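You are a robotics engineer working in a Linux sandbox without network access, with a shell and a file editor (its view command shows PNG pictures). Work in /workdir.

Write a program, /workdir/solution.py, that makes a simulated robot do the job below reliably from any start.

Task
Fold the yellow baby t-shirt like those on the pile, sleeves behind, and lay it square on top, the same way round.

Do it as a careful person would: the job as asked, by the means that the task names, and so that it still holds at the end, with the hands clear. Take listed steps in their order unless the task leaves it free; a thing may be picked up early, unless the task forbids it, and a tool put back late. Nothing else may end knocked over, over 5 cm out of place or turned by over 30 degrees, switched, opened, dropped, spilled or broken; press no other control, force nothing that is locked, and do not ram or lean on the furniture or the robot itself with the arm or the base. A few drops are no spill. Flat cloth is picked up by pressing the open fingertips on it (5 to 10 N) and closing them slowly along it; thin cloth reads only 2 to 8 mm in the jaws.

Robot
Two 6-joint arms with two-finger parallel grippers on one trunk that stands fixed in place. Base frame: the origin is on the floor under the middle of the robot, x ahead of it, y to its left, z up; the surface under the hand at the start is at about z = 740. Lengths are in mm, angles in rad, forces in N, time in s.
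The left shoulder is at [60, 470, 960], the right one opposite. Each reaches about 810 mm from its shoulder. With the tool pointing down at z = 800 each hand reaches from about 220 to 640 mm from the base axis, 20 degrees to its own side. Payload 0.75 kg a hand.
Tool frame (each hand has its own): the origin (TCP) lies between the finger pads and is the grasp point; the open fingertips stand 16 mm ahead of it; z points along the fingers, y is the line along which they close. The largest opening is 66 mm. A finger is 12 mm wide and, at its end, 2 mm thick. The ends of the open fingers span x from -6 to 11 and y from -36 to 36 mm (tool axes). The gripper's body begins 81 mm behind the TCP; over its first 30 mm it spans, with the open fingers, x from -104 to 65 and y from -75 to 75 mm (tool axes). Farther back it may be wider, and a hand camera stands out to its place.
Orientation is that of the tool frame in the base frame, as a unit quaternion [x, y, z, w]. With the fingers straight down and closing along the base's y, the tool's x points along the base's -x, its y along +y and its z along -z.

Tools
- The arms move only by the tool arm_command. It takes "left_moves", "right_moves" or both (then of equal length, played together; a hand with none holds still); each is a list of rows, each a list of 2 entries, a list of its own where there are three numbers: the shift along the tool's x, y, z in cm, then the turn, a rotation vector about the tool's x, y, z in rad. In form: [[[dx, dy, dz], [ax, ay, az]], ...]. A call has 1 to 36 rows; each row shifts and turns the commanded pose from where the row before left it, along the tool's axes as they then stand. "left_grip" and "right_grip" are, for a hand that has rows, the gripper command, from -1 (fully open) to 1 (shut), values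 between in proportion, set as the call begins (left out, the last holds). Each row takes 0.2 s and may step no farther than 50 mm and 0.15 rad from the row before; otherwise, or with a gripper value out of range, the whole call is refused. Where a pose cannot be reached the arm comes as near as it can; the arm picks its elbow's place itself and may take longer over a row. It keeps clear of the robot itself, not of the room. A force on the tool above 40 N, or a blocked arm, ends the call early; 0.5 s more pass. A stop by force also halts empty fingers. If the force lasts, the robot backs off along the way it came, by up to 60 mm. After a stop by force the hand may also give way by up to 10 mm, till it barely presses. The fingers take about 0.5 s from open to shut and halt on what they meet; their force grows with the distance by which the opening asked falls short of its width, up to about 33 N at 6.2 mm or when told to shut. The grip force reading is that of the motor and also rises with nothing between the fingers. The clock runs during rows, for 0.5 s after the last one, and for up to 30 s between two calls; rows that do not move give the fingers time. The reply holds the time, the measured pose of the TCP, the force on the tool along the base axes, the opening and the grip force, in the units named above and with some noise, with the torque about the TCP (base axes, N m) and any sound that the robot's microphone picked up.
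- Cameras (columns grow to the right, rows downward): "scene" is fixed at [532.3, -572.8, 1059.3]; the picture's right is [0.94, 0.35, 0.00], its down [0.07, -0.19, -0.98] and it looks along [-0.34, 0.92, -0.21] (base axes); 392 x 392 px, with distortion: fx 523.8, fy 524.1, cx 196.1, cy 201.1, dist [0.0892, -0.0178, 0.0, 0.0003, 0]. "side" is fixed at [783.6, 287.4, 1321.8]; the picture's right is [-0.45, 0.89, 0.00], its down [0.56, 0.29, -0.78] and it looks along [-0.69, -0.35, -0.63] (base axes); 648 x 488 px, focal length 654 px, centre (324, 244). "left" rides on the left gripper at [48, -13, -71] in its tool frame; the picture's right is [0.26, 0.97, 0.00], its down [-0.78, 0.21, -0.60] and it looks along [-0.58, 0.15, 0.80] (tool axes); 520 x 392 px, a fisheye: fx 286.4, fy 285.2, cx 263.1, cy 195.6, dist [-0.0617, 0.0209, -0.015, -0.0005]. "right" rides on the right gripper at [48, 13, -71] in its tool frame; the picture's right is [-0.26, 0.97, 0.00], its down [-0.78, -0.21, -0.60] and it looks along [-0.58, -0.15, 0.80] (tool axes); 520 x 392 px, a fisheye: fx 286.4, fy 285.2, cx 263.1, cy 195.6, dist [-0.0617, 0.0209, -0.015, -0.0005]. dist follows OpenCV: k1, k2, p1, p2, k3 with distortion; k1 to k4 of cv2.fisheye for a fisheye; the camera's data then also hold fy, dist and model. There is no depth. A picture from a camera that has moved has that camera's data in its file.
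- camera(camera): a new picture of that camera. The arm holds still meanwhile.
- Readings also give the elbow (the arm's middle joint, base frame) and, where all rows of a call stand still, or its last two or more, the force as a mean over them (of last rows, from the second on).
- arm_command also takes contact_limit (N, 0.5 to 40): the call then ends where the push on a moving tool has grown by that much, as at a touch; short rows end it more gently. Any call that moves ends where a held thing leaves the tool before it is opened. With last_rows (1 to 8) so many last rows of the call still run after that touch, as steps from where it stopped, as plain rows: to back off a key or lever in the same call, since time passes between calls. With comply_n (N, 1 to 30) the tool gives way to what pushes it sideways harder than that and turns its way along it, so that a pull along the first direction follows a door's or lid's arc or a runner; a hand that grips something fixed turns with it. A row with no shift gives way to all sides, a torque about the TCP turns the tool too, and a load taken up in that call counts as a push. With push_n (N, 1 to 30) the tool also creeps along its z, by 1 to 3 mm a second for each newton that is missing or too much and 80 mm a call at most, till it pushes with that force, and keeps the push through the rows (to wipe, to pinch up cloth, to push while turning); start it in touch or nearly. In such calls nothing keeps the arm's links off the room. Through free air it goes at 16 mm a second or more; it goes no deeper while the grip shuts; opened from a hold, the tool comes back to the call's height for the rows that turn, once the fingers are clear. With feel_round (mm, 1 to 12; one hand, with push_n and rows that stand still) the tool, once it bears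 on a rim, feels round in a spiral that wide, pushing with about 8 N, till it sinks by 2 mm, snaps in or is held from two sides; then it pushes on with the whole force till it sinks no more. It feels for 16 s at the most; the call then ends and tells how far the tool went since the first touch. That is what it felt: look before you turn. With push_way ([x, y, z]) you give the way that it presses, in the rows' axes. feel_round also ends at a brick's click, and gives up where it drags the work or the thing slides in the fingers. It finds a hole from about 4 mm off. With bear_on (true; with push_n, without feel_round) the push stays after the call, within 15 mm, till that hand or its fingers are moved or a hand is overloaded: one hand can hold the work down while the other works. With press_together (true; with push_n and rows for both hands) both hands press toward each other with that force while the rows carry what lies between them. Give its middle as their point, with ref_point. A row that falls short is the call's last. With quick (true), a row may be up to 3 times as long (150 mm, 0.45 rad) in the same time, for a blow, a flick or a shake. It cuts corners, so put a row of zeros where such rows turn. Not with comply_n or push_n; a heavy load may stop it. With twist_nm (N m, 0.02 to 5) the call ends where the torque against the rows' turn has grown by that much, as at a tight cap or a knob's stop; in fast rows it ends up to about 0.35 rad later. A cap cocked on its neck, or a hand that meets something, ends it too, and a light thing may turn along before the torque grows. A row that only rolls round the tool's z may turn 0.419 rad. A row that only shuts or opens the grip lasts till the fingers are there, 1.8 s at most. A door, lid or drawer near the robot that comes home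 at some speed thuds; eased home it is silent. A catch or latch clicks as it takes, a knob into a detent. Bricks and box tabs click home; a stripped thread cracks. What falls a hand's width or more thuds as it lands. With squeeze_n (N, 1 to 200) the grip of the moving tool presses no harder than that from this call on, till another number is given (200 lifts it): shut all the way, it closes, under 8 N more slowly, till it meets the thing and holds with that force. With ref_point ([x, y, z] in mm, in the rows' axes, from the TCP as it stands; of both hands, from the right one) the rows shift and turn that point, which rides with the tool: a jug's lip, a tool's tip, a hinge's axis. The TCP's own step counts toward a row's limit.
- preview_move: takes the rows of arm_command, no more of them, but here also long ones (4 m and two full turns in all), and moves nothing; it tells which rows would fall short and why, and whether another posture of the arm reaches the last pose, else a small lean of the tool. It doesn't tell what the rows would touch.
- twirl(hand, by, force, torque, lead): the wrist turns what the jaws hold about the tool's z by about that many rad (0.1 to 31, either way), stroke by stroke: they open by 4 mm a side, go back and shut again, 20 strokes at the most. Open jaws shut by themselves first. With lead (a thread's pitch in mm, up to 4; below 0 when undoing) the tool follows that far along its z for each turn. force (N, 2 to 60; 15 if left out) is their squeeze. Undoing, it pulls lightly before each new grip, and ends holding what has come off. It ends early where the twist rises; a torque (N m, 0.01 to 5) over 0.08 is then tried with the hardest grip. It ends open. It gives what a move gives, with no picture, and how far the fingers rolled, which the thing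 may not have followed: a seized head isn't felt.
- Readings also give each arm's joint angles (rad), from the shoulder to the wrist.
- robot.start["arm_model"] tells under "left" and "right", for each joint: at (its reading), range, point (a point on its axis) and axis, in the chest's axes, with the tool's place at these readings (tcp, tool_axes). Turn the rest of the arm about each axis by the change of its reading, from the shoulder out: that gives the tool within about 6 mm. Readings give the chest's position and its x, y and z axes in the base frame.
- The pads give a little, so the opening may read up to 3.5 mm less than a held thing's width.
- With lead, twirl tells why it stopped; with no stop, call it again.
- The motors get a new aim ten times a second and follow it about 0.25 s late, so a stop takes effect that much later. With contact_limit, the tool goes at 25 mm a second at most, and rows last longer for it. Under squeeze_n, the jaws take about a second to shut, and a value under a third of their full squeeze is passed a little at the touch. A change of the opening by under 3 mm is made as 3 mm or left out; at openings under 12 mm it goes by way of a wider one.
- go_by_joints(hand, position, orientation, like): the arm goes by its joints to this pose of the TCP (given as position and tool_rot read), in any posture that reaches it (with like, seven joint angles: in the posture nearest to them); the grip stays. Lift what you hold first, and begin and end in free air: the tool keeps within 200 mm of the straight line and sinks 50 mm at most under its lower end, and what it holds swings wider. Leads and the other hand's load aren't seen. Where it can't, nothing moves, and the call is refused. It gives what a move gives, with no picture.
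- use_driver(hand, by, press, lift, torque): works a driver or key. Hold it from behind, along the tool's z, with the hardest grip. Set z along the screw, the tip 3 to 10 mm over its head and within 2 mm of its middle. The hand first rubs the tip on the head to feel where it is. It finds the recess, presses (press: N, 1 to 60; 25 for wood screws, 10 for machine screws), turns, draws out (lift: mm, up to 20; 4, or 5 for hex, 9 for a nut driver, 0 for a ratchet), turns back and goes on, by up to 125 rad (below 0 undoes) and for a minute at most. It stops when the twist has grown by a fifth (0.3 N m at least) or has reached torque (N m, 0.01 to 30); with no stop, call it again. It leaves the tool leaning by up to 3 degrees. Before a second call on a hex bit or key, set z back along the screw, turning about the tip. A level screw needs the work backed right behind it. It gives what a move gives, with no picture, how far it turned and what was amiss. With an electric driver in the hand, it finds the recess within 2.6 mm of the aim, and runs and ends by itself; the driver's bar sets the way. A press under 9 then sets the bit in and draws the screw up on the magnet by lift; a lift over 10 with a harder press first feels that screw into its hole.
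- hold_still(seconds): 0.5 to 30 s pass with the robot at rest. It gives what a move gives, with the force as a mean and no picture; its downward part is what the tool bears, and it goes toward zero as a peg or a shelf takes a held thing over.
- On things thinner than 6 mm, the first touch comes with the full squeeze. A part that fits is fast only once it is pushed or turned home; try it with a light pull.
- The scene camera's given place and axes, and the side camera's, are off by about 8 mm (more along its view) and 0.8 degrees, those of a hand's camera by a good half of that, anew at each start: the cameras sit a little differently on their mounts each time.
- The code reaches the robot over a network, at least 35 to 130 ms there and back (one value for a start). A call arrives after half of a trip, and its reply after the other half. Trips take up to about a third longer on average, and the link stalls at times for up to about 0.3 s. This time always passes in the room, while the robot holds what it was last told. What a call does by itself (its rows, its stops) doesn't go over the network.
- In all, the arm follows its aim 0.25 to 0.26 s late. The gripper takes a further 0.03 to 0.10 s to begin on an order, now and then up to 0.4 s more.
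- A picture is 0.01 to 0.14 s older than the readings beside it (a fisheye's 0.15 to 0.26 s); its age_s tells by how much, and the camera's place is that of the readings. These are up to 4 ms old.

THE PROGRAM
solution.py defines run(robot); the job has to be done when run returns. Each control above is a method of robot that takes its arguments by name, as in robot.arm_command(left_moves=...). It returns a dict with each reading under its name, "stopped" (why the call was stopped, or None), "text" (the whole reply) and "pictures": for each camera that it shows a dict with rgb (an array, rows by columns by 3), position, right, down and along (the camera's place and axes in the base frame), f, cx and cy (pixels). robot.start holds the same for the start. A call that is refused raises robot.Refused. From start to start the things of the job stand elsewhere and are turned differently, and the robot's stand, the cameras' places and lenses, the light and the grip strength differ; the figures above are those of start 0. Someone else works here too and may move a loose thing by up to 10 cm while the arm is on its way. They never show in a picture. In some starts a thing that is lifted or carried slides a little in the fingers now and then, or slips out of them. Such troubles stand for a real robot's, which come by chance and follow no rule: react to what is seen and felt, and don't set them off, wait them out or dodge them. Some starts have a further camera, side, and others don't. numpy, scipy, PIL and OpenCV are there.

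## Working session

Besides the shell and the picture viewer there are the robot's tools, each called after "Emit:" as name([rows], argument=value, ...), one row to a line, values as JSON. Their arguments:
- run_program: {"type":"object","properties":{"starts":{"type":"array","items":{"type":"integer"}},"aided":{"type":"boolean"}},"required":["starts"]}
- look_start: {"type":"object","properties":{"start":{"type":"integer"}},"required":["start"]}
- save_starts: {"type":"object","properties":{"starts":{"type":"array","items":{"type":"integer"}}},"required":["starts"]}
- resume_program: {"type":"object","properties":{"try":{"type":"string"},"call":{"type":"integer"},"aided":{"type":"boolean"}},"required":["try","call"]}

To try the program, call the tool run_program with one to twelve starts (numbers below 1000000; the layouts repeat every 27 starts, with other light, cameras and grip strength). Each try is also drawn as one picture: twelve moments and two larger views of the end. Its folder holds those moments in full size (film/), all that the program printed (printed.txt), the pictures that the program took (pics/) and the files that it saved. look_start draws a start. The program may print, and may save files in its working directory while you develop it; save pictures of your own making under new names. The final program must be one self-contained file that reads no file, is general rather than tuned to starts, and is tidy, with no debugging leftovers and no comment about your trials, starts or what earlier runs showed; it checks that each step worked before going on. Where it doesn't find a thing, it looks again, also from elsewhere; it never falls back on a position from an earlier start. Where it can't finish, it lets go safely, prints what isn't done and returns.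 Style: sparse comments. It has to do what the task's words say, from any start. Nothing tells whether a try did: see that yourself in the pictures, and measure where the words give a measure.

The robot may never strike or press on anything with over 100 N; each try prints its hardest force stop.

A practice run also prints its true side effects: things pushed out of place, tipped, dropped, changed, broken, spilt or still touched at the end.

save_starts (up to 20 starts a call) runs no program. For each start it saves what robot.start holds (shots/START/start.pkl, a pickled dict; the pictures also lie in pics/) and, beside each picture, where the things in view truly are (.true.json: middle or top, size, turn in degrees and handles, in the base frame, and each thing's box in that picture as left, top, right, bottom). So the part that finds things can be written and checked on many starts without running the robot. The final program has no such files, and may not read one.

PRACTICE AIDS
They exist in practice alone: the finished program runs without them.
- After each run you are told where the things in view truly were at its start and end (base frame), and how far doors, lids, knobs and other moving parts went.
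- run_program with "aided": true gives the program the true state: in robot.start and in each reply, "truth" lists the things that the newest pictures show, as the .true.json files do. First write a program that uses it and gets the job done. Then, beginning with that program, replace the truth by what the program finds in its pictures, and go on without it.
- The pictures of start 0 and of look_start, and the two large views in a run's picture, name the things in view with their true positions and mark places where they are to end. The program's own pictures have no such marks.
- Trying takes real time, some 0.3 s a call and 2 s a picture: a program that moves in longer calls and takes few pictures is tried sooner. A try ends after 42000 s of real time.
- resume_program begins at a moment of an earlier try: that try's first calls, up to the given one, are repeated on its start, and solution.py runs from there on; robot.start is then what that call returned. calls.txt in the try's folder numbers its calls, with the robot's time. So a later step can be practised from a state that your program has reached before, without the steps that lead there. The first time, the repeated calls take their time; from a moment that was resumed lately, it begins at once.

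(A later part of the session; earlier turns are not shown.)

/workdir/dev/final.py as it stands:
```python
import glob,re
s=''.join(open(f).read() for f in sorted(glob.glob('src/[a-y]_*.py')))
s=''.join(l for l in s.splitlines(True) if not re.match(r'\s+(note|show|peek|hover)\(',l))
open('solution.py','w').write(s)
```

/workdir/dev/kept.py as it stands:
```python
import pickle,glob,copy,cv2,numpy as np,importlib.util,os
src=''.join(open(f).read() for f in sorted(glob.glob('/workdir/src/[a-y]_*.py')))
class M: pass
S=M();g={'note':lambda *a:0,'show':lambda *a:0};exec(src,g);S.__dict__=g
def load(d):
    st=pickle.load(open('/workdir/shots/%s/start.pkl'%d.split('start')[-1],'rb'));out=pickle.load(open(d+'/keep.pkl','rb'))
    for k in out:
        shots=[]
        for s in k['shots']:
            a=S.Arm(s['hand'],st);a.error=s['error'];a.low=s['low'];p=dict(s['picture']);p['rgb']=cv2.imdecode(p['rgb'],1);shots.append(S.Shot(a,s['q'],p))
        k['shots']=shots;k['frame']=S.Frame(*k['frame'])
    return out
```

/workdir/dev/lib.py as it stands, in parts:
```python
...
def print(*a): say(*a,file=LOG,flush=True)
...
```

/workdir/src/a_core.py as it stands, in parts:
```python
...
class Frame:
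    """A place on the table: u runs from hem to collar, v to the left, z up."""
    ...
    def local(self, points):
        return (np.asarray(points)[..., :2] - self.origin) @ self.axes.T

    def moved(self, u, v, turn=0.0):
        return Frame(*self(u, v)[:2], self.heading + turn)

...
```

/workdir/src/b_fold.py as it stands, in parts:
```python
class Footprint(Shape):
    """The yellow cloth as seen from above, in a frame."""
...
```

```bash
cd /workdir; python3 dev/final.py; python3 dev/an6.py 037 2>&1 | head -2; sed -n '/## strip/,/## laid/p' runs/037_start2720/log.txt | cut -c1-260; grep calibration runs/037*/log.txt
```

```text
Traceback (most recent call last):
  File "/workdir/dev/an6.py", line 25, in <module>sed: can't read runs/037_start2720/log.txt: No such file or directory
grep: runs/037*/log.txt: No such file or directory
```

```bash
cd /workdir; python3 dev/an6.py 038 2>&1 | grep 038; sed -n '/## strip/,/## laid/p' runs/038_start2720/log.txt | cut -c1-200; grep calibration runs/038*/log.txt; grep -E "^## (bite|again|side|mishap|push|pile|stack)" runs/038_start2711/log.txt | cut -c1-140
```

```text
038:2711 du 5 duck r-l [-6. 16. -4.] rear ang 0 skew 9 2 pile err 0.8
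038:2720 du 9 duck r-l [ 0. 13.  1.] rear ang -3 skew 3 1 pile err 2.2
## strip <266 47 -3.2> [124 122 124 126 134]
   T {'centre': [449.0, 33.0, 750.0], 'corners': [[616.0, 72.0, 745.0], [276.0, 105.0, 754.0], [273.0, -20.0, 742.0], [584.0, -44.0, 755.0]], 'top_z': 774.0, 'own_corners': [[280.0, 46.0, 742.0], [273
   T {'centre': [355.0, -146.0, 770.0], 'yaw': -80.0}
   T {'centre': [354.0, -143.0, 750.0], 'yaw': -82.0}
t=111.8 n17  | l [431  77 830] lv 0.2 F[-5  4  2] op 66.0 | r [422  -5 842] lv -0.2 F[-1 -1  1] op 65.8
      e [-4 -2 -1] [-9 -2 11]
## hover yellow 0.53 [-1.6 1.2] 0.08
t=113.2 n3  | l [433  75 759] lv 0.1 F[-4  3  2] op 60.0 | r [426  -1 773] lv -0.3 F[1 1 2] op 59.8
      e [-2 -4  1] [-5  2 15]
t=114.0 n1  | l [436  77 756] lv 0.5 F[-3  2  2] op 60.0 | r [428  -5 765] lv 0.1 F[-5 -5  2] op 59.8
      e [ 1 -1  0] [-3 -2  9]
t=116.2 n8 push | l [440  74 748] lv 0.7 F[-5  4 10] op 60.1 | r [428  -3 742] lv -0.1 F[-6 -6  8] op 59.7
t=121.7 n1  | l [441  74 747] lv 0.8 F[-5  2  9] op 7.9 | r [428  -3 742] lv -0.1 F[-4 -3  6] op 7.0
## bite l:[7.9 [3.1 -2.3 0.81]] r:[7.0 [-5.2 -3.1 -4.1]]
t=124.9 n13  | l [438  78 950] lv -0.7 F[ 0  1 -3] op 7.0 | r [429  -6 950] lv 1.2 F[ 0 -1 -4] op 6.9
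      e [  1   2 -15] [ -4  -7 -15]
## held [7.0 6.9]
t=127.3 n9  | l [448 -84 963] lv 0.3 F[-7 10 -3] op 6.9 | r [ 463 -164  960] lv 1.0 F[7 4 0] op 6.8
      e [ 5  4 -2] [ 0 -3 -5]
## held [6.9 6.8]
t=130.9 n15  | l [ 297 -123  801] lv 1.2 F[2 0 2] op 7.0 | r [ 304 -199  798] lv 0.2 F[ 4  2 -2] op 6.8
      e [13  0  5] [ 0 -3  2]
## held [7.0 6.8]
t=131.9 n1  | l [ 295 -123  799] lv 1.2 F[ 1 -1  3] op 33.1 | r [ 304 -199  798] lv 0.3 F[ 3  1 -2] op 32.9
t=132.9 n2  | l [ 282 -110  858] lv 1.0 F[ 3 -7 -2] op 33.1 | r [ 294 -216  871] lv 0.3 F[ 3  2 -2] op 32.9
      e [ 12   0 -12] [-4 -3  1]
t=135.7 n11  | l [306 -97 830] lv 0.7 F[ 0  1 -3] op 66.0 | r [ 324 -212  847] lv 0.9 F[-1  0 -4] op 65.8
      e [  4   4 -20] [-7 -5 -3]
t=138.9 n13  | l [378 -81 831] lv 0.1 F[ 2 -1 -3] op 66.0 | r [ 395 -196  844] lv 1.2 F[-1  0 -3] op 65.8
      e [  3   5 -19] [-9 -4 -6]
t=140.1 n3  | l [300 -49 921] lv 0.7 F[ 3 -6 -2] op 66.0 | r [ 350 -261  931] lv 0.1 F[ 5  0 -1] op 65.8
      e [ 8 -2 -9] [ 0 -2  1]
t=143.5 n14  | l [ 348  256 1018] lv -9.9 F[-3  1 -2] op 66.0
      e [-2  1 -2]
t=147.5 n17  | r [ 349 -130 1003] lv 0.2 F[-7 -6 -3] op 65.8
      e [-1 -8  3]
## laid -93 87 [[62 65 69 81] [69 77 83 85]]
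runs/038_start2711/log.txt:## calibration 0.84 <234 21 -2.0> [[-0.59 -0.45 0.12 2.1 -1.4 0.45 -0.05 0.13 0.08 0.52 -0.69 -2.1] [-0.18 1.3 -1.7 -1.1 1.7 0.11 0.05 0.17 0.11 1.3 -1.7 1.8]]
runs/038_start2720/log.txt:## calibration 0.97 <286 -141 17.5> [[-1.8 0.43 -0.92 3.8 1.4 1.8 0.12 -0.01 -0.07 1.5 1.8 2.6] [1.5 0.87 -0.90 -4.4 0.18 -5.8 -0.24 0.18 0.01 -0.46 1.8 3.0]]
## bite l:[2.9 [-0.24 1.3 8.5]] r:[4.1 [2.6 2.4 2.4]]
## again 0.62 <256 73 -5.0>
## bite l:[3.1 [-0.92 0.64 2.0]] r:[3.1 [-2.5 3.9 1.6]]
## again 0.61 <276 67 -5.0>
## bite r:[5.5 [3.6 7.2 1.9]] l:[3.6 [-1.8 4.8 -3.2]]
## bite l:[2.4 [0.51 1.7 -2.8]]
## bite l:[2.4 [5.0 1.3 -2.9]]
## again 0.59 <285 5 1.1>
## side1 [[53 35 39 59 63]]
## bite l:[3.8 [2.4 -0.22 4.4]] r:[3.4 [2.4 -0.09 -0.94]]
## bite r:[3.6 [0.18 4.6 -0.19]]
## bite r:[5.5 [2.8 4.8 -0.46]]
## again 0.49 <290 26 -0.8>
## side2 [[91 91 85 79 81] [41 43 49 59 59]]
## pile 0.69 <410 -372 -6.9>
## push <358 -144 5.0> 90 -3.8
## pile 0.67 <363 -147 11.8>
## again 0.78 <290 26 -0.7>
## bite l:[7.7 [2.8 -1.9 1.1]] r:[4.1 [-1.7 -0.06 -4.2]]
## bite r:[5.0 [0.88 3.0 -4.5]]
## push <410 -372 -6.9> -90 6.0
## stack 0.81 <415 -370 -12.1>
```

```bash
cd /workdir; cat dev/an5.py | head -50; cat dev/kept.py; python3 dev/an5.py 030 038 2>&1 | tail -22; python3 -c "
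import json;[print(t) for t in json.load(open('shots/2720/pics/000_scene.true.json')) if 'fold' in str(t)]" | cut -c1-400
```

```text
import sys,glob,re,ast;sys.path.insert(0,'dev')
from kept import *
rows=[]
for run in sys.argv[1:]:
  for d in sorted(glob.glob(f'runs/{run}_start*')):
    L=open(d+'/log.txt').read().split('\n')
    if not any(l.startswith('## laid') for l in L): continue
    num=lambda l:list(map(float,re.findall(r'-?\d+\.?\d*',l)))
    i=max(k for k,l in enumerate(L) if l.startswith('## strip'));j=max(k for k,l in enumerate(L) if l.startswith('## laid'))
    st=num(L[i])+[0]*5;b=[l for l in L[i:j] if l.startswith('## bite')];k=L.index(b[0]);m=re.findall(r'\| \w \[([^\]]*)\]',L[k-1]);p=np.array([num(x) for x in m])
    f=S.Frame(*st[:3]);uv=f.local(p)
    u=ast.literal_eval(L[j+1][5:]);g=ast.literal_eval(L[j+2][5:]);pf=S.Frame(*g['centre'][:2],g['yaw']+90)
    t=ast.literal_eval(L[i+1][5:]);c=pf.local(np.array(u['corners']))
    n=pf.local(u['neck'])[1]-c[2:,1].mean()-f.local(t['neck'])[1]
    print(d[5:].replace('_start',':'),'w',st[5],'edge dist',(st[5]/2-abs(uv[:,1])).round(),'du %.0f'%(uv[0,0]-uv[1,0]),'bites',num(b[0])[0],num(b[0])[4],len(b),'skew %.0f'%n,'rear du %.0f'%(c[2,0]-c[3,0]))
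import pickle,glob,copy,cv2,numpy as np,importlib.util,os
src=''.join(open(f).read() for f in sorted(glob.glob('/workdir/src/[a-y]_*.py')))
class M: pass
S=M();g={'note':lambda *a:0,'show':lambda *a:0};exec(src,g);S.__dict__=g
def load(d):
    st=pickle.load(open('/workdir/shots/%s/start.pkl'%d.split('start')[-1],'rb'));out=pickle.load(open(d+'/keep.pkl','rb'))
    for k in out:
        shots=[]
        for s in k['shots']:
            a=S.Arm(s['hand'],st);a.error=s['error'];a.low=s['low'];p=dict(s['picture']);p['rgb']=cv2.imdecode(p['rgb'],1);shots.append(S.Shot(a,s['q'],p))
        k['shots']=shots;k['frame']=S.Frame(*k['frame'])
    return out
030:100 w 120.0 edge dist [22. 21.] du 6 bites 7.0 6.3 1 skew -4 rear du 9
030:101 w 128.0 edge dist [24. 24.] du 3 bites 7.4 6.7 1 skew -7 rear du 3
030:102 w 144.0 edge dist [22. 22.] du 2 bites 4.9 6.1 1 skew 16 rear du 4
030:103 w 142.0 edge dist [24. 24.] du 1 bites 6.8 6.5 1 skew 4 rear du -4
030:104 w 138.0 edge dist [24. 23.] du 2 bites 6.6 7.8 1 skew -3 rear du 7
030:105 w 128.0 edge dist [28. 23.] du 6 bites 7.0 7.4 1 skew 7 rear du -7
030:106 w 136.0 edge dist [27. 20.] du 2 bites 6.6 4.9 1 skew 3 rear du -8
030:107 w 144.0 edge dist [26. 23.] du 0 bites 6.5 4.7 1 skew -2 rear du 1
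030:96 w 132.0 edge dist [26. 19.] du 4 bites 7.7 5.2 1 skew 9 rear du 3
030:97 w 134.0 edge dist [31. 20.] du 5 bites 8.2 6.6 1 skew 3 rear du -5
030:98 w 126.0 edge dist [29. 20.] du 3 bites 4.4 7.2 3 skew -6 rear du 0
030:99 w 134.0 edge dist [23. 21.] du -1 bites 7.0 4.8 1 skew 13 rear du -12
038:2711 w 132.0 edge dist [24. 25.] du 5 bites 7.7 4.1 2 skew 9 rear du -6
038:2720 w 124.0 edge dist [25. 21.] du 9 bites 7.9 7.0 1 skew 3 rear du -3
```

```bash
cd /workdir; cat shots/2720/pics/000_scene.true.json | tr -d ' \n' | cut -c1-900; echo; cat > dev/an7.py <<'E'
import sys,glob,re,ast;sys.path.insert(0,'dev')
from kept import *
R=[]
for run in sys.argv[1:]:
  for d in sorted(glob.glob(f'runs/{run}_start*')):
    L=open(d+'/log.txt').read().split('\n')
    if not any(l.startswith('## laid') for l in L): continue
    j=max(k for k,l in enumerate(L) if l.startswith('## laid'))
    u=ast.literal_eval(L[j+1][5:]);g=ast.literal_eval(L[j+2][5:]);pf=S.Frame(*g['centre'][:2],g['yaw']+90)
    K=load(d);tags=[k['tag'] for k in K];la=K[tags.index('laid')]
    fp=S.Footprint(la['shots'],la['frame'].moved(160,0),50)
    P=np.argwhere(fp.mask);P=np.c_[fp.u[P[:,0]],fp.v[P[:,1]]]
    lo,hi=P.min(0)-1,P.max(0)+1
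    (cx,cy),(a,b),ang=cv2.minAreaRect(P.astype('f4'))
    side=[fp.side(s,-80,70,100)-fp.side(s,-80,70,50) for s in (1,-1)]
    r=[*(hi-lo),lo[0],hi[0],hi[1],lo[1],sum(fp.side(s,-80,70,50) for s in (1,-1)),100*len(P)*4/((a+2)*(b+2)),*side,u['top_z']-780,*pf.local(u['centre']),*pf.local(u['neck'])]
    R.append(r);print(d[5:].replace('_start',':').ljust(9),'size %d x %d  u %d %d v %d %d medw %d fill %d%% out %d %d top %d c %d %d neck %d %d'%tuple(r))
print(np.mean(R,0).round(),np.std(R,0).round())
E
python3 dev/an7.py 030 038
```

```text
{"time_s":0.0,"things":[{"name":"babyt-shirt","centre":[457.0,-86.0,742.0],"corners":[[602.0,-261.0,743.0],[480.0,139.0,743.0],[244.0,-10.0,742.0],[322.0,-268.0,744.0]],"top_z":749.0,"own_corners":[[244.0,-10.0,742.0],[322.0,-268.0,744.0],[602.0,-261.0,743.0],[480.0,139.0,743.0]],"lies_open":1.0,"neck":[611.0,-39.0,742.0],"box":[-7,280,299,404]},{"name":"foldedbabyt-shirt","centre":[518.0,-491.0,770.0],"size":[163.0,178.0,20.0],"yaw":-87.0,"tilt":0,"foot_top_z":[760.0,780.0],"box":[-5,227,70,269]},{"name":"foldedbabyt-shirt","centre":[516.0,-499.0,750.0],"size":[163.0,178.0,20.0],"yaw":-90.0,"tilt":0,"foot_top_z":[738.0,762.0],"box":[-5,252,73,278]}]}

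030:100   size 184 x 184  u -93 91 v 89 -95 medw 162 fill 79% out 8 14 top 35 c -2 -1 neck 85 -4
030:101   size 192 x 176  u -91 101 v 81 -95 medw 157 fill 82% out 9 10 top 34 c 1 -8 neck 94 -16
030:102   size 188 x 188  u -93 95 v 105 -83 medw 167 fill 81% out 17 4 top 32 c 0 1 neck 89 13
030:103   size 186 x 184  u -89 97 v 93 -91 medw 164 fill 82% out 12 8 top 34 c -1 2 neck 91 5
030:104   size 182 x 176  u -93 89 v 91 -85 medw 161 fill 83% out 10 5 top 33 c -3 0 neck 82 0
030:105   size 184 x 176  u -93 91 v 83 -93 medw 152 fill 80% out 6 18 top 35 c -6 -2 neck 83 8
030:106   size 186 x 198  u -97 89 v 99 -99 medw 170 fill 79% out 16 12 top 33 c -6 0 neck 82 7
030:107   size 186 x 190  u -89 97 v 95 -95 medw 170 fill 81% out 14 6 top 35 c 0 1 neck 91 3
030:96    size 182 x 172  u -87 95 v 87 -85 medw 156 fill 83% out 12 4 top 35 c 4 0 neck 90 9
030:97    size 188 x 176  u -93 95 v 93 -83 medw 156 fill 82% out 14 6 top 35 c -1 2 neck 89 10
030:98    size 188 x 166  u -97 91 v 83 -83 medw 151 fill 85% out 5 10 top 41 c -9 -3 neck 85 -1
030:99    size 184 x 182  u -91 93 v 93 -89 medw 164 fill 81% out 10 8 top 32 c -2 4 neck 83 14
038:2711  size 184 x 190  u -93 91 v 91 -99 medw 159 fill 78% out 15 16 top 36 c -3 -2 neck 83 14
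038:2720  size 186 x 172  u -95 91 v 83 -89 medw 150 fill 81% out 16 6 top 39 c -4 -5 neck 86 -2
[186. 181. -92.  93.  90. -90. 160.  82.  12.   9.  35.  -3.  -1.  87.
   5.] [3. 8. 3. 3. 7. 6. 6. 2. 4. 4. 2. 3. 3. 4. 8.]
```

```bash
cd /workdir; for i in 1 2 3 4 5 6 7; do echo "== v$i"; cut -c1-260 dev/v$i.py | head -14; done; for r in 019 020 021 022 023 024 025 026 029 030; do f=$(ls -d runs/${r}_* | head -1); echo $r $(ls -d runs/${r}_* | wc -l) $(grep -h "^FOLD_LINES" $f/solution.py); done
```

```text
== v1
VAR={0:dict(tuck=80,grip=1),1:dict(tuck=90,grip=2),2:dict(tuck=100,grip=3),4:dict(tuck=112,grip=4),7:dict(tuck=80,grip=5),10:dict(tuck=90,grip=1),
 13:dict(tuck=100,grip=2),19:dict(tuck=80,grip=3),21:dict(tuck=90,grip=4),24:dict(tuck=100,grip=5),281:dict(tuck=85,grip=1,w1=76,w2=76),335:dict(tuck=95,grip=2,w1=76,w2=76)}
== v2
VAR={0:dict(),1:dict(tuck=120),2:dict(w_top=74,w_hem=66,force=8),4:dict(w_top=66,w_hem=60,force=8,tuck=120),7:dict(force=8,side_open=48),10:dict(tuck=110,least=3.9),
 13:dict(w_top=66,w_hem=60,least=3.9),14:dict(w_top=74,w_hem=62,tuck=110,side_open=48),18:dict(tuck=90,force=8),19:dict(tuck=120,force=8,least=3.9),21:dict(side_open=48),24:dict(tuck=110,w_top=68,w_hem=56,force=8)}
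== v3

VAR={0:dict(g=45,pitch=31,w_hem=72),1:dict(g=38,pitch=35,w_hem=72),2:dict(g=32,pitch=38,w_hem=72),
4:dict(g=45,pitch=31,w_hem=78,w_top=72),7:dict(g=38,pitch=35,w_hem=78),10:dict(g=32,pitch=38,w_hem=78),
13:dict(g=45,pitch=31,w_hem=66),14:dict(g=38,pitch=35,w_hem=66),18:dict(g=38,pitch=35,w_hem=72,mid_open=34),
19:dict(g=38,pitch=35,w_hem=72,mid_open=56),21:dict(g=45,pitch=33,w_hem=72,drop=26),24:dict(g=45,pitch=33,w_hem=74,w_top=74,drop=8)}
== v4

VAR={30:dict(),32:dict(w_top=58),33:dict(w_top=66),35:dict(side_open=60),36:dict(side_open=44,force=10),39:dict(force=10),
42:dict(mid_open=66),43:dict(mid_open=66,g=46,pitch=31),44:dict(g=30,pitch=40),47:dict(first=25),49:dict(w_hem=76,w_top=60),50:dict(w_hem=64,force=10,side_open=60)}
== v5

VAR={54:dict(path='A'),55:dict(path='B'),56:dict(path='C'),58:dict(path='D'),
61:dict(path='A',pat=[-45]),64:dict(path='B',pat=[-45]),67:dict(path='C',pat=[-45,30]),68:dict(path='D',pat=[-45,30]),
72:dict(path='AB'),73:dict(path='B',w_top=64),79:dict(path='C',w_top=64),80:dict(path='AC')}
== v6

def _L(a,b,c,d,**k): return dict(FOLD_LINES={-1:(a,b),1:(c,d)},**k)
VAR={81:_L(64,78,66,78),82:_L(64,78,66,78),83:_L(64,78,66,78),
84:_L(66,82,70,82),85:_L(66,82,70,82),86:_L(66,82,70,82,GRASP=45),
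87:_L(62,76,68,82),88:_L(62,76,68,82),89:_L(62,76,68,82,GRASP=45),
90:_L(68,86,72,86),95:_L(68,86,72,86,GRASP=45),94:_L(68,86,72,86,GRASP=45)}
== v7

def _L(a,b,c,d,f,i): return dict(FOLD_LINES={-1:(a,b),1:(c,d)},M=dict(force=f,inset=i))
VAR={96:_L(70,75,73,80,7.5,24),97:_L(70,75,73,80,10,24),98:_L(70,75,73,80,7.5,24),99:_L(70,75,73,80,10,24),100:_L(70,75,73,80,7.5,24),101:_L(70,75,73,80,10,24),
102:_L(74,74,77,79,7.5,24),103:_L(74,74,77,79,10,24),104:_L(74,74,77,79,7.5,24),105:_L(74,74,77,79,10,24),106:_L(74,74,77,79,7.5,24),107:_L(74,74,77,79,10,24)}
019 12
020 0
021 12
022 0
023 12 FOLD_LINES = {-1: (64, 78), 1: (66, 78)}
024 1 FOLD_LINES = {-1: (64, 78), 1: (66, 78)}
025 1 FOLD_LINES = {-1: (64, 78), 1: (66, 78)}
026 1 FOLD_LINES = {-1: (64, 78), 1: (66, 78)}
029 0
030 12 FOLD_LINES = {-1: (70, 75), 1: (73, 80)}ls: cannot access 'runs/020_*': No such file or directory
ls: cannot access 'runs/020_*': No such file or directory
grep: /solution.py: No such file or directory
ls: cannot access 'runs/022_*': No such file or directory
ls: cannot access 'runs/022_*': No such file or directory
grep: /solution.py: No such file or directory
ls: cannot access 'runs/029_*': No such file or directory
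ls: cannot access 'runs/029_*': No such file or directory
grep: /solution.py: No such file or directory
```

```bash
cd /workdir; for r in 022 023 024 025 029; do python3 dev/an7.py $r 2>&1 | tail -14 | cut -c1-120; done
```

```text
  return _methods._mean(a, axis=axis, dtype=dtype,
  ret = ret.dtype.type(ret / rcount)
  ret = _var(a, axis=axis, dtype=dtype, out=out, ddof=ddof,
  arrmean = um.true_divide(arrmean, div, out=arrmean,
  ret = ret.dtype.type(ret / rcount)
nan nan
023:81    size 188 x 178  u -101 87 v 97 -81 medw 150 fill 79% out 18 10 top 34 c -13 5 neck 79 2
023:82    size 180 x 164  u -95 85 v 75 -89 medw 146 fill 84% out 8 10 top 36 c -7 -5 neck 75 -5
023:83    size 194 x 176  u -97 97 v 83 -93 medw 149 fill 78% out 13 14 top 46 c -6 -4 neck 88 -8
023:84    size 196 x 172  u -105 91 v 89 -83 medw 154 fill 83% out 10 8 top 32 c -12 4 neck 80 -6
023:85    size 202 x 168  u -103 99 v 75 -93 medw 156 fill 82% out 6 6 top 36 c -5 -8 neck 91 -27
023:86    size 182 x 170  u -93 89 v 85 -85 medw 154 fill 83% out 8 8 top 36 c -2 1 neck 80 10
023:87    size 184 x 172  u -97 87 v 79 -93 medw 152 fill 83% out 6 14 top 36 c -9 -4 neck 76 -14
023:88    size 182 x 172  u -97 85 v 89 -83 medw 152 fill 80% out 12 8 top 38 c -8 3 neck 77 11
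023:89    size 182 x 174  u -95 87 v 89 -85 medw 156 fill 82% out 10 8 top 31 c -5 -1 neck 78 7
023:90    size 190 x 194  u -95 95 v 101 -93 medw 172 fill 82% out 12 10 top 35 c -8 4 neck 89 13
023:94    size 184 x 174  u -101 83 v 91 -83 medw 156 fill 83% out 12 6 top 31 c -10 1 neck 75 6
023:95    size 190 x 180  u -107 83 v 87 -93 medw 166 fill 81% out 6 8 top 34 c -13 0 neck 73 1
[188. 174. -99.  89.  87. -88. 155.  82.  10.   9.  35.  -9.  -0.  81.
  -1.] [ 7.  7.  4.  5.  8.  5.  7.  2.  3.  3.  4.  3.  4.  6. 12.]
024:85    size 194 x 162  u -99 95 v 79 -83 medw 148 fill 83% out 8 6 top 34 c -4 -2 neck 88 -6
[194. 162. -99.  95.  79. -83. 148.  83.   8.   6.  34.  -5.  -2.  89.
  -7.] [0. 0. 0. 0. 0. 0. 0. 0. 0. 0. 0. 0. 0. 0. 0.]
025:85    size 192 x 170  u -91 101 v 73 -97 medw 147 fill 82% out 8 15 top 36 c 1 -6 neck 91 -21
[192. 170. -91. 101.  73. -97. 147.  83.   8.  15.  36.   2.  -6.  92.
 -21.] [0. 0. 0. 0. 0. 0. 0. 0. 0. 0. 0. 0. 0. 0. 0.]
  return _methods._mean(a, axis=axis, dtype=dtype,
  ret = ret.dtype.type(ret / rcount)
  ret = _var(a, axis=axis, dtype=dtype, out=out, ddof=ddof,
  arrmean = um.true_divide(arrmean, div, out=arrmean,
  ret = ret.dtype.type(ret / rcount)
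nan nan
```

```bash
cd /workdir; python3 dev/final.py; cp solution.py dev/final_039.py; diff dev/final_032.py solution.py; python3 -m pyflakes solution.py 2>/dev/null; grep -nE "truth|open\(|note\(|import" solution.py
```

```text
15a16
> BODY_CLEARANCE = 255.0
134c135
<         """The same with both fingertips kept level, as far as that helps."""
---
>         """The same with both fingertips kept level, as far as that helps and the robot's body leaves room."""
136c137,138
<         spans = self.span(place + 12 * UP, leans)
---
>         clear = place[0] - 75 * leans.apply(UP)[:, 0] > BODY_CLEARANCE
>         spans = np.where(clear, self.span(place + 12 * UP, leans), np.inf)
2:import re
4:import cv2
5:import numpy as np
6:from scipy.spatial.transform import Rotation as Rot
```

Emit:
run_program(starts=[2701,2703,2705,2707,2708,2710,2712,2715,2716,2718,2719,2721])

```text
start 2701: the program ran to its end; ended at 186 s after 110 calls; force stops 0; side effects: none; picture: runs/039_start2701/film.png
truly, at the start (base frame, mm): baby t-shirt middle [380.0, 33.0, 742.0], its own corners (two of the hem, then the upper outer ends) [[179.0, 139.0, 742.0], [220.0, -127.0, 744.0], [498.0, -160.0, 743.0], [435.0, 253.0, 743.0]], the middle of its top edge [539.0, 58.0, 742.0], 100% lying open; folded baby t-shirt middle [438.0, -334.0, 770.0], turned -95.0 degrees; folded baby t-shirt middle [434.0, -347.0, 750.0], turned -97.0 degrees
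truly, at the end (base frame, mm): baby t-shirt middle [430.0, -338.0, 794.0], its own corners (two of the hem, then the upper outer ends) [[484.0, -313.0, 799.0], [478.0, -389.0, 782.0], [469.0, -324.0, 790.0], [482.0, -379.0, 796.0]], the middle of its top edge [522.0, -342.0, 780.0], 28% lying open; folded baby t-shirt middle [433.0, -332.0, 770.0], turned -98.0 degrees; folded baby t-shirt middle [430.0, -340.0, 750.0], turned -98.0 degrees
The shirt lies folded on the pile, within 9 mm of its edges and size.

start 2703: the program ran to its end; ended at 158 s after 94 calls; force stops 0; side effects: none; picture: runs/039_start2703/film.png
truly, at the start (base frame, mm): baby t-shirt middle [433.0, -56.0, 742.0], its own corners (two of the hem, then the upper outer ends) [[259.0, 89.0, 742.0], [243.0, -179.0, 744.0], [507.0, -270.0, 743.0], [533.0, 147.0, 743.0]], the middle of its top edge [593.0, -66.0, 742.0], 100% lying open; folded baby t-shirt middle [326.0, -397.0, 770.0], turned -80.0 degrees; folded baby t-shirt middle [326.0, -401.0, 750.0], turned -83.0 degrees
truly, at the end (base frame, mm): baby t-shirt middle [321.0, -401.0, 793.0], its own corners (two of the hem, then the upper outer ends) [[379.0, -355.0, 783.0], [379.0, -433.0, 784.0], [383.0, -391.0, 781.0], [378.0, -435.0, 795.0]], the middle of its top edge [411.0, -391.0, 781.0], 29% lying open; folded baby t-shirt middle [323.0, -395.0, 770.0], turned -86.0 degrees; folded baby t-shirt middle [324.0, -396.0, 750.0], turned -87.0 degrees
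The shirt lies folded on the pile, within 16 mm of its edges and size.

start 2705: the program ran to its end; ended at 172 s after 98 calls; force stops 0; side effects: none; picture: runs/039_start2705/film.png
truly, at the start (base frame, mm): baby t-shirt middle [449.0, -51.0, 742.0], its own corners (two of the hem, then the upper outer ends) [[266.0, 83.0, 742.0], [267.0, -186.0, 744.0], [537.0, -260.0, 743.0], [535.0, 158.0, 743.0]], the middle of its top edge [609.0, -51.0, 742.0], 100% lying open; folded baby t-shirt middle [443.0, -514.0, 770.0], turned -66.0 degrees; folded baby t-shirt middle [443.0, -517.0, 750.0], turned -68.0 degrees
truly, at the end (base frame, mm): baby t-shirt middle [435.0, -518.0, 793.0], its own corners (two of the hem, then the upper outer ends) [[481.0, -452.0, 787.0], [510.0, -541.0, 784.0], [485.0, -482.0, 784.0], [502.0, -537.0, 798.0]], the middle of its top edge [515.0, -484.0, 782.0], 29% lying open; folded baby t-shirt middle [437.0, -512.0, 770.0], turned -71.0 degrees; folded baby t-shirt middle [437.0, -511.0, 750.0], turned -71.0 degrees
The shirt lies folded on the pile, within 13 mm of its edges and size.

start 2707: the program ran to its end; ended at 168 s after 98 calls; force stops 0; side effects: none; picture: runs/039_start2707/film.png
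truly, at the start (base frame, mm): baby t-shirt middle [392.0, 67.0, 742.0], its own corners (two of the hem, then the upper outer ends) [[210.0, 202.0, 742.0], [209.0, -67.0, 744.0], [478.0, -142.0, 743.0], [480.0, 276.0, 743.0]], the middle of its top edge [552.0, 66.0, 742.0], 100% lying open; folded baby t-shirt middle [324.0, -272.0, 770.0], turned -114.0 degrees; folded baby t-shirt middle [317.0, -283.0, 750.0], turned -116.0 degrees
truly, at the end (base frame, mm): baby t-shirt middle [314.0, -261.0, 796.0], its own corners (two of the hem, then the upper outer ends) [[398.0, -232.0, 791.0], [340.0, -313.0, 787.0], [349.0, -299.0, 791.0], [350.0, -304.0, 806.0]], the middle of its top edge [405.0, -282.0, 784.0], 28% lying open; folded baby t-shirt middle [320.0, -267.0, 770.0], turned -115.0 degrees; folded baby t-shirt middle [317.0, -274.0, 750.0], turned -115.0 degrees
The shirt lies folded on the pile, within 11 mm of its edges and size.

start 2708: the program ran to its end; ended at 176 s after 101 calls; force stops 0; side effects: none; picture: runs/039_start2708/film.png
truly, at the start (base frame, mm): baby t-shirt middle [392.0, 10.0, 742.0], its own corners (two of the hem, then the upper outer ends) [[197.0, 126.0, 742.0], [224.0, -142.0, 744.0], [500.0, -189.0, 743.0], [458.0, 227.0, 743.0]], the middle of its top edge [552.0, 27.0, 742.0], 100% lying open; folded baby t-shirt middle [449.0, -419.0, 770.0], turned -106.0 degrees; folded baby t-shirt middle [443.0, -434.0, 750.0], turned -108.0 degrees
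truly, at the end (base frame, mm): baby t-shirt middle [436.0, -418.0, 794.0], its own corners (two of the hem, then the upper outer ends) [[508.0, -418.0, 786.0], [489.0, -481.0, 787.0], [472.0, -412.0, 792.0], [469.0, -455.0, 797.0]], the middle of its top edge [518.0, -441.0, 782.0], 27% lying open; folded baby t-shirt middle [438.0, -417.0, 770.0], turned -109.0 degrees; folded baby t-shirt middle [435.0, -427.0, 750.0], turned -109.0 degrees
The shirt lies folded on the pile, within 3 mm of its edges and size.

start 2710: the program ran to its end; ended at 178 s after 108 calls; force stops 0; side effects: none; picture: runs/039_start2710/film.png
truly, at the start (base frame, mm): baby t-shirt middle [431.0, -110.0, 742.0], its own corners (two of the hem, then the upper outer ends) [[227.0, -12.0, 742.0], [278.0, -276.0, 744.0], [557.0, -299.0, 743.0], [478.0, 111.0, 743.0]], the middle of its top edge [590.0, -80.0, 742.0], 100% lying open; folded baby t-shirt middle [439.0, -453.0, 770.0], turned -79.0 degrees; folded baby t-shirt middle [439.0, -456.0, 750.0], turned -81.0 degrees
truly, at the end (base frame, mm): baby t-shirt middle [436.0, -464.0, 795.0], its own corners (two of the hem, then the upper outer ends) [[499.0, -410.0, 783.0], [499.0, -485.0, 783.0], [479.0, -457.0, 782.0], [483.0, -503.0, 798.0]], the middle of its top edge [527.0, -446.0, 779.0], 28% lying open; folded baby t-shirt middle [435.0, -454.0, 770.0], turned -83.0 degrees; folded baby t-shirt middle [436.0, -453.0, 750.0], turned -84.0 degrees
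The shirt lies folded on the pile, within 11 mm of its edges and size.

start 2712: the program ran to its end; ended at 181 s after 108 calls; force stops 0; side effects: none; picture: runs/039_start2712/film.png
truly, at the start (base frame, mm): baby t-shirt middle [450.0, 64.0, 742.0], its own corners (two of the hem, then the upper outer ends) [[295.0, 229.0, 742.0], [248.0, -36.0, 744.0], [500.0, -157.0, 743.0], [573.0, 255.0, 743.0]], the middle of its top edge [609.0, 36.0, 742.0], 100% lying open; folded baby t-shirt middle [463.0, -338.0, 770.0], turned -92.0 degrees
truly, at the end (base frame, mm): baby t-shirt middle [456.0, -333.0, 794.0], its own corners (two of the hem, then the upper outer ends) [[536.0, -261.0, 787.0], [517.0, -392.0, 787.0], [503.0, -300.0, 791.0], [491.0, -383.0, 800.0]], the middle of its top edge [539.0, -353.0, 782.0], 27% lying open; folded baby t-shirt middle [462.0, -330.0, 770.0], turned -97.0 degrees; folded baby t-shirt middle [460.0, -337.0, 750.0], turned -98.0 degrees; rubber duck middle [800.0, -410.0, 778.0], turned -125.0 degrees
The shirt lies folded on the pile, within 10 mm of its edges and size.

start 2715: the program ran to its end; ended at 161 s after 98 calls; force stops 0; side effects: none; picture: runs/039_start2715/film.png
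truly, at the start (base frame, mm): baby t-shirt middle [438.0, 43.0, 742.0], its own corners (two of the hem, then the upper outer ends) [[295.0, 218.0, 742.0], [229.0, -43.0, 744.0], [472.0, -181.0, 743.0], [574.0, 224.0, 743.0]], the middle of its top edge [595.0, 4.0, 742.0], 100% lying open; folded baby t-shirt middle [381.0, -260.0, 770.0], turned -109.0 degrees; folded baby t-shirt middle [375.0, -273.0, 750.0], turned -112.0 degrees
truly, at the end (base frame, mm): baby t-shirt middle [366.0, -254.0, 794.0], its own corners (two of the hem, then the upper outer ends) [[451.0, -225.0, 792.0], [395.0, -327.0, 785.0], [425.0, -268.0, 784.0], [407.0, -297.0, 799.0]], the middle of its top edge [453.0, -274.0, 782.0], 29% lying open; folded baby t-shirt middle [369.0, -252.0, 770.0], turned -110.0 degrees; folded baby t-shirt middle [366.0, -261.0, 750.0], turned -109.0 degrees
The shirt lies folded on the pile, within 12 mm of its edges and size.

start 2716: the program ran to its end; ended at 173 s after 101 calls; force stops 0; side effects: none; picture: runs/039_start2716/film.png
truly, at the start (base frame, mm): baby t-shirt middle [416.0, -45.0, 742.0], its own corners (two of the hem, then the upper outer ends) [[201.0, 24.0, 742.0], [288.0, -231.0, 744.0], [567.0, -214.0, 743.0], [432.0, 181.0, 743.0]], the middle of its top edge [569.0, 7.0, 742.0], 100% lying open; folded baby t-shirt middle [421.0, -414.0, 770.0], turned -111.0 degrees; folded baby t-shirt middle [415.0, -426.0, 750.0], turned -113.0 degrees
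truly, at the end (base frame, mm): baby t-shirt middle [415.0, -411.0, 795.0], its own corners (two of the hem, then the upper outer ends) [[499.0, -381.0, 784.0], [446.0, -480.0, 783.0], [449.0, -423.0, 784.0], [446.0, -461.0, 790.0]], the middle of its top edge [499.0, -447.0, 782.0], 27% lying open; folded baby t-shirt middle [421.0, -414.0, 770.0], turned -115.0 degrees; folded baby t-shirt middle [417.0, -420.0, 750.0], turned -116.0 degrees; rubber duck middle [750.0, -510.0, 778.0], turned -125.0 degrees
The shirt lies folded on the pile, within 8 mm of its edges and size.

start 2718: the program ran to its end; ended at 162 s after 93 calls; force stops 0; side effects: none; picture: runs/039_start2718/film.png
truly, at the start (base frame, mm): baby t-shirt middle [406.0, 21.0, 742.0], its own corners (two of the hem, then the upper outer ends) [[194.0, 100.0, 742.0], [269.0, -159.0, 744.0], [549.0, -156.0, 743.0], [433.0, 246.0, 743.0]], the middle of its top edge [561.0, 65.0, 742.0], 100% lying open; folded baby t-shirt middle [462.0, -306.0, 770.0], turned -66.0 degrees; folded baby t-shirt middle [463.0, -309.0, 750.0], turned -68.0 degrees
truly, at the end (base frame, mm): baby t-shirt middle [447.0, -309.0, 794.0], its own corners (two of the hem, then the upper outer ends) [[494.0, -213.0, 789.0], [515.0, -308.0, 788.0], [476.0, -283.0, 785.0], [505.0, -317.0, 799.0]], the middle of its top edge [526.0, -276.0, 782.0], 28% lying open; folded baby t-shirt middle [457.0, -310.0, 770.0], turned -71.0 degrees; folded baby t-shirt middle [456.0, -307.0, 750.0], turned -72.0 degrees; rubber duck middle [750.0, -410.0, 778.0], turned -125.0 degrees
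The shirt lies folded on the pile, within 11 mm of its edges and size.

start 2719: the program ran to its end; ended at 181 s after 108 calls; force stops 0; side effects: none; picture: runs/039_start2719/film.png
truly, at the start (base frame, mm): baby t-shirt middle [498.0, -95.0, 742.0], its own corners (two of the hem, then the upper outer ends) [[306.0, 27.0, 742.0], [326.0, -242.0, 744.0], [600.0, -297.0, 743.0], [570.0, 120.0, 743.0]], the middle of its top edge [658.0, -83.0, 742.0], 100% lying open; folded baby t-shirt middle [460.0, -364.0, 770.0], turned -109.0 degrees; folded baby t-shirt middle [454.0, -378.0, 750.0], turned -112.0 degrees
truly, at the end (base frame, mm): baby t-shirt middle [447.0, -364.0, 792.0], its own corners (two of the hem, then the upper outer ends) [[538.0, -339.0, 786.0], [501.0, -421.0, 785.0], [518.0, -358.0, 790.0], [466.0, -416.0, 800.0]], the middle of its top edge [528.0, -396.0, 782.0], 28% lying open; folded baby t-shirt middle [451.0, -359.0, 770.0], turned -109.0 degrees; folded baby t-shirt middle [448.0, -369.0, 750.0], turned -109.0 degrees
The shirt lies folded on the pile, within 11 mm of its edges and size.

start 2721: the program ran to its end; ended at 175 s after 98 calls; force stops 0; side effects: none; picture: runs/039_start2721/film.png
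truly, at the start (base frame, mm): baby t-shirt middle [469.0, 124.0, 742.0], its own corners (two of the hem, then the upper outer ends) [[281.0, 251.0, 742.0], [292.0, -17.0, 744.0], [565.0, -81.0, 743.0], [548.0, 337.0, 743.0]], the middle of its top edge [629.0, 131.0, 742.0], 100% lying open; folded baby t-shirt middle [386.0, -266.0, 770.0], turned -49.0 degrees; folded baby t-shirt middle [387.0, -276.0, 750.0], turned -52.0 degrees; pack of baby wipes middle [780.0, 480.0, 766.0], turned -96.0 degrees
truly, at the end (base frame, mm): baby t-shirt middle [385.0, -263.0, 794.0], its own corners (two of the hem, then the upper outer ends) [[398.0, -171.0, 787.0], [463.0, -252.0, 785.0], [413.0, -242.0, 792.0], [440.0, -257.0, 801.0]], the middle of its top edge [451.0, -216.0, 782.0], 28% lying open; folded baby t-shirt middle [388.0, -260.0, 770.0], turned -53.0 degrees; folded baby t-shirt middle [386.0, -266.0, 750.0], turned -55.0 degrees
The shirt lies folded on the pile, within 8 mm of its edges and size.
```

```bash
cd /workdir; cat > dev/ends.py <<'E'
import glob,cv2,numpy as np,sys
ims=[]
for d in sorted(glob.glob(f'runs/{sys.argv[1]}_*')):
    f=sorted(glob.glob(d+'/pics/*_right.png'))[-1]
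    im=cv2.imread(f)
    b,g,r=[im[...,i].astype(float) for i in range(3)]
    m=((np.minimum(r,g)-b)/(r+1)>0.35)&(r>70)
    n,l,st,c=cv2.connectedComponentsWithStats(cv2.morphologyEx(m.astype('u1'),cv2.MORPH_OPEN,np.ones((3,3))))
    k=1+st[1:,4].argmax();x,y,w,h=st[k,:4];cx,cy=x+w//2,y+h//2
    p=cv2.copyMakeBorder(im,120,120,120,120,cv2.BORDER_CONSTANT)[cy+120-105:cy+120+105,cx+120-105:cx+120+105]
    p=cv2.resize(p[::-1,::-1],(350,350),interpolation=cv2.INTER_CUBIC);cv2.putText(p,d.split('start')[1],(4,18),0,.6,(0,0,200),2)
    ims.append(p)
while len(ims)%4: ims.append(0*ims[0])
cv2.imwrite(f'dev/end{sys.argv[1]}.png',np.vstack([np.hstack(ims[i:i+4]) for i in range(0,len(ims),4)]))
E
python3 dev/ends.py 039
```

```text
(no output)
```

View /workdir/dev/end039.png

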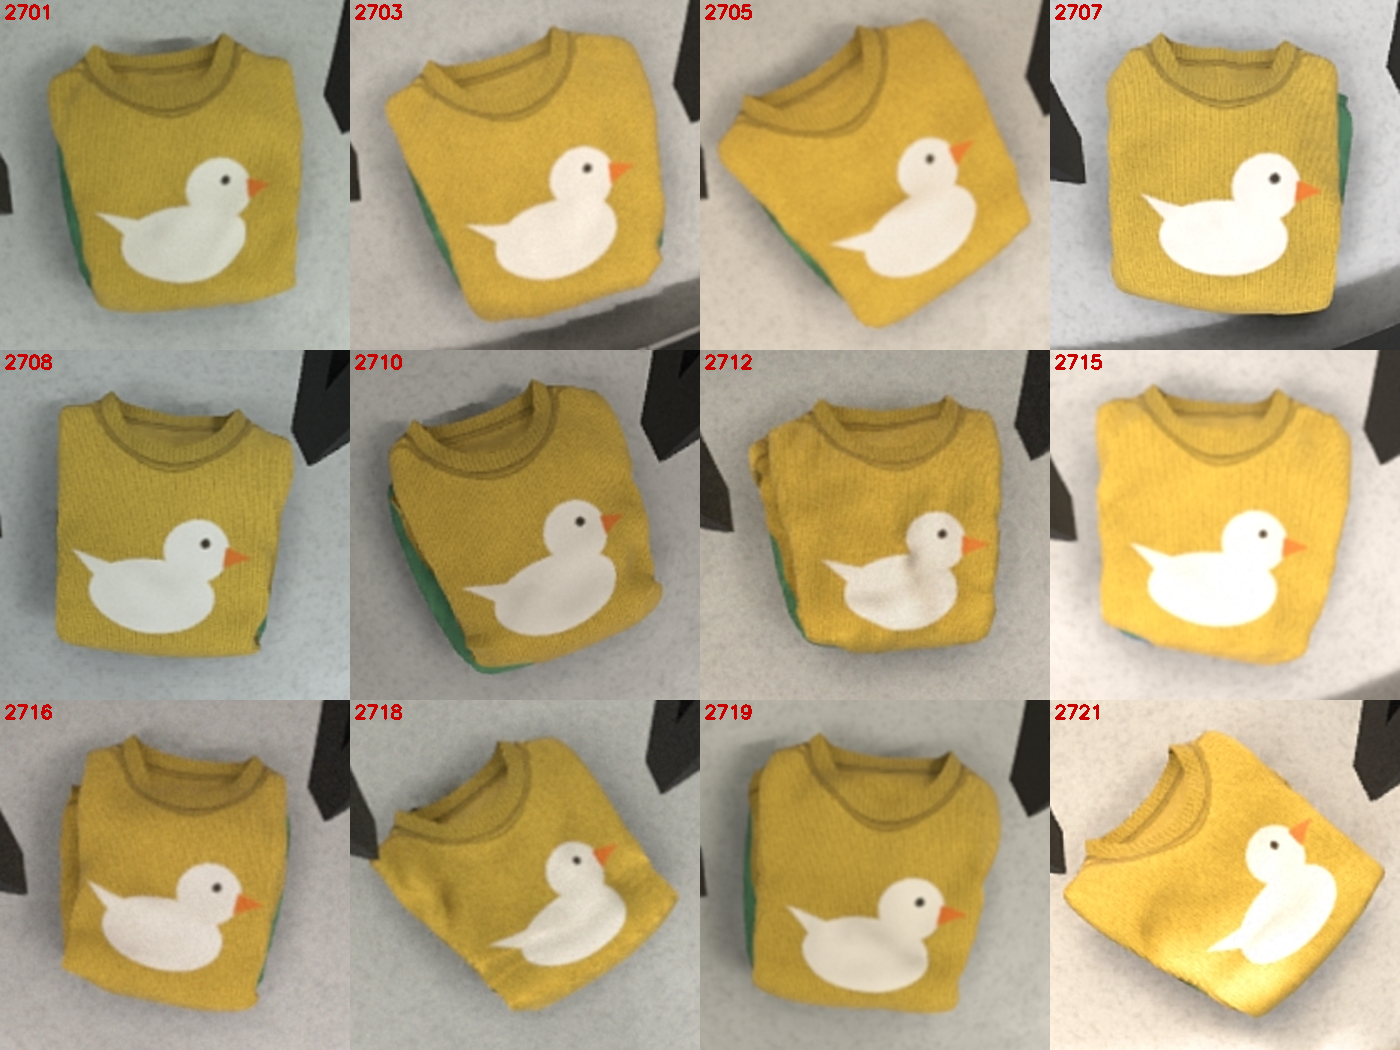

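```bash
cd /workdir; cat > dev/tr.py <<'E'
import numpy as np
def table(D):
    R=[]
    for s,mid,h1,h2,neck,g,yaw in D:
        a=np.radians(yaw+90);A=np.array([[np.cos(a),np.sin(a)],[-np.sin(a),np.cos(a)]])
        P=(np.array([mid,h1,h2,neck],float)-g)@A.T
        r=[*P[0],*P[1],*P[2],*P[3],P[3,1]-P[1:3,1].mean()];R.append(r)
        print(s,'mid %3d %3d hemL %3d %3d hemR %3d %3d neck %3d %3d skew %3d'%tuple(np.round(r)))
    print(np.mean(R,0).round(),np.std(R,0).round())
if __name__=='__main__':
  table([(2701,(430,-338),(484,-313),(478,-389),(522,-342),(433,-332),-98),
(2703,(321,-401),(379,-355),(379,-433),(411,-391),(323,-395),-86),
(2705,(435,-518),(481,-452),(510,-541),(515,-484),(437,-512),-71),
(2707,(314,-261),(398,-232),(340,-313),(405,-282),(320,-267),-115),
(2708,(436,-418),(508,-418),(489,-481),(518,-441),(438,-417),-109),
(2710,(436,-464),(499,-410),(499,-485),(527,-446),(435,-454),-83),
(2712,(456,-333),(536,-261),(517,-392),(539,-353),(462,-330),-97),
(2715,(366,-254),(451,-225),(395,-327),(453,-274),(369,-252),-110),
(2716,(415,-411),(499,-381),(446,-480),(499,-447),(421,-414),-115),
(2718,(447,-309),(494,-213),(515,-308),(526,-276),(457,-310),-71),
(2719,(447,-364),(538,-339),(501,-421),(528,-396),(451,-359),-109),
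(2721,(385,-263),(398,-171),(463,-252),(451,-216),(388,-260),-53)])
E
python3 dev/tr.py
```

```text
2701 mid  -2  -6 hemL  48  26 hemR  52 -50 neck  90   2 skew  15
2703 mid  -2  -6 hemL  59  36 hemR  53 -42 neck  88  -2 skew   1
2705 mid  -4  -5 hemL  61  42 hemR  60 -51 neck  83   1 skew   5
2707 mid  -8   3 hemL  56  65 hemR  38 -33 neck  83  22 skew   7
2708 mid  -2  -2 hemL  67  22 hemR  69 -44 neck  83   3 skew  14
2710 mid   0 -10 hemL  69  36 hemR  60 -39 neck  92  -3 skew  -2
2712 mid  -6  -4 hemL  65  78 hemR  62 -55 neck  79 -13 skew -25
2715 mid  -2  -3 hemL  68  53 hemR  50 -62 neck  86   8 skew  12
2716 mid  -7   0 hemL  57  63 hemR  51 -49 neck  85   3 skew  -4
2718 mid  -9   4 hemL  67  80 hemR  55 -17 neck  76  10 skew -22
2719 mid  -2  -6 hemL  76  47 hemR  67 -42 neck  85 -10 skew -12
2721 mid  -4  -1 hemL  62  65 hemR  65 -39 neck  77  -3 skew -16
[ -4.  -3.  63.  51.  57. -44.  84.   2.  -2.] [ 3.  4.  7. 18.  8. 11.  5.  9. 13.]
```

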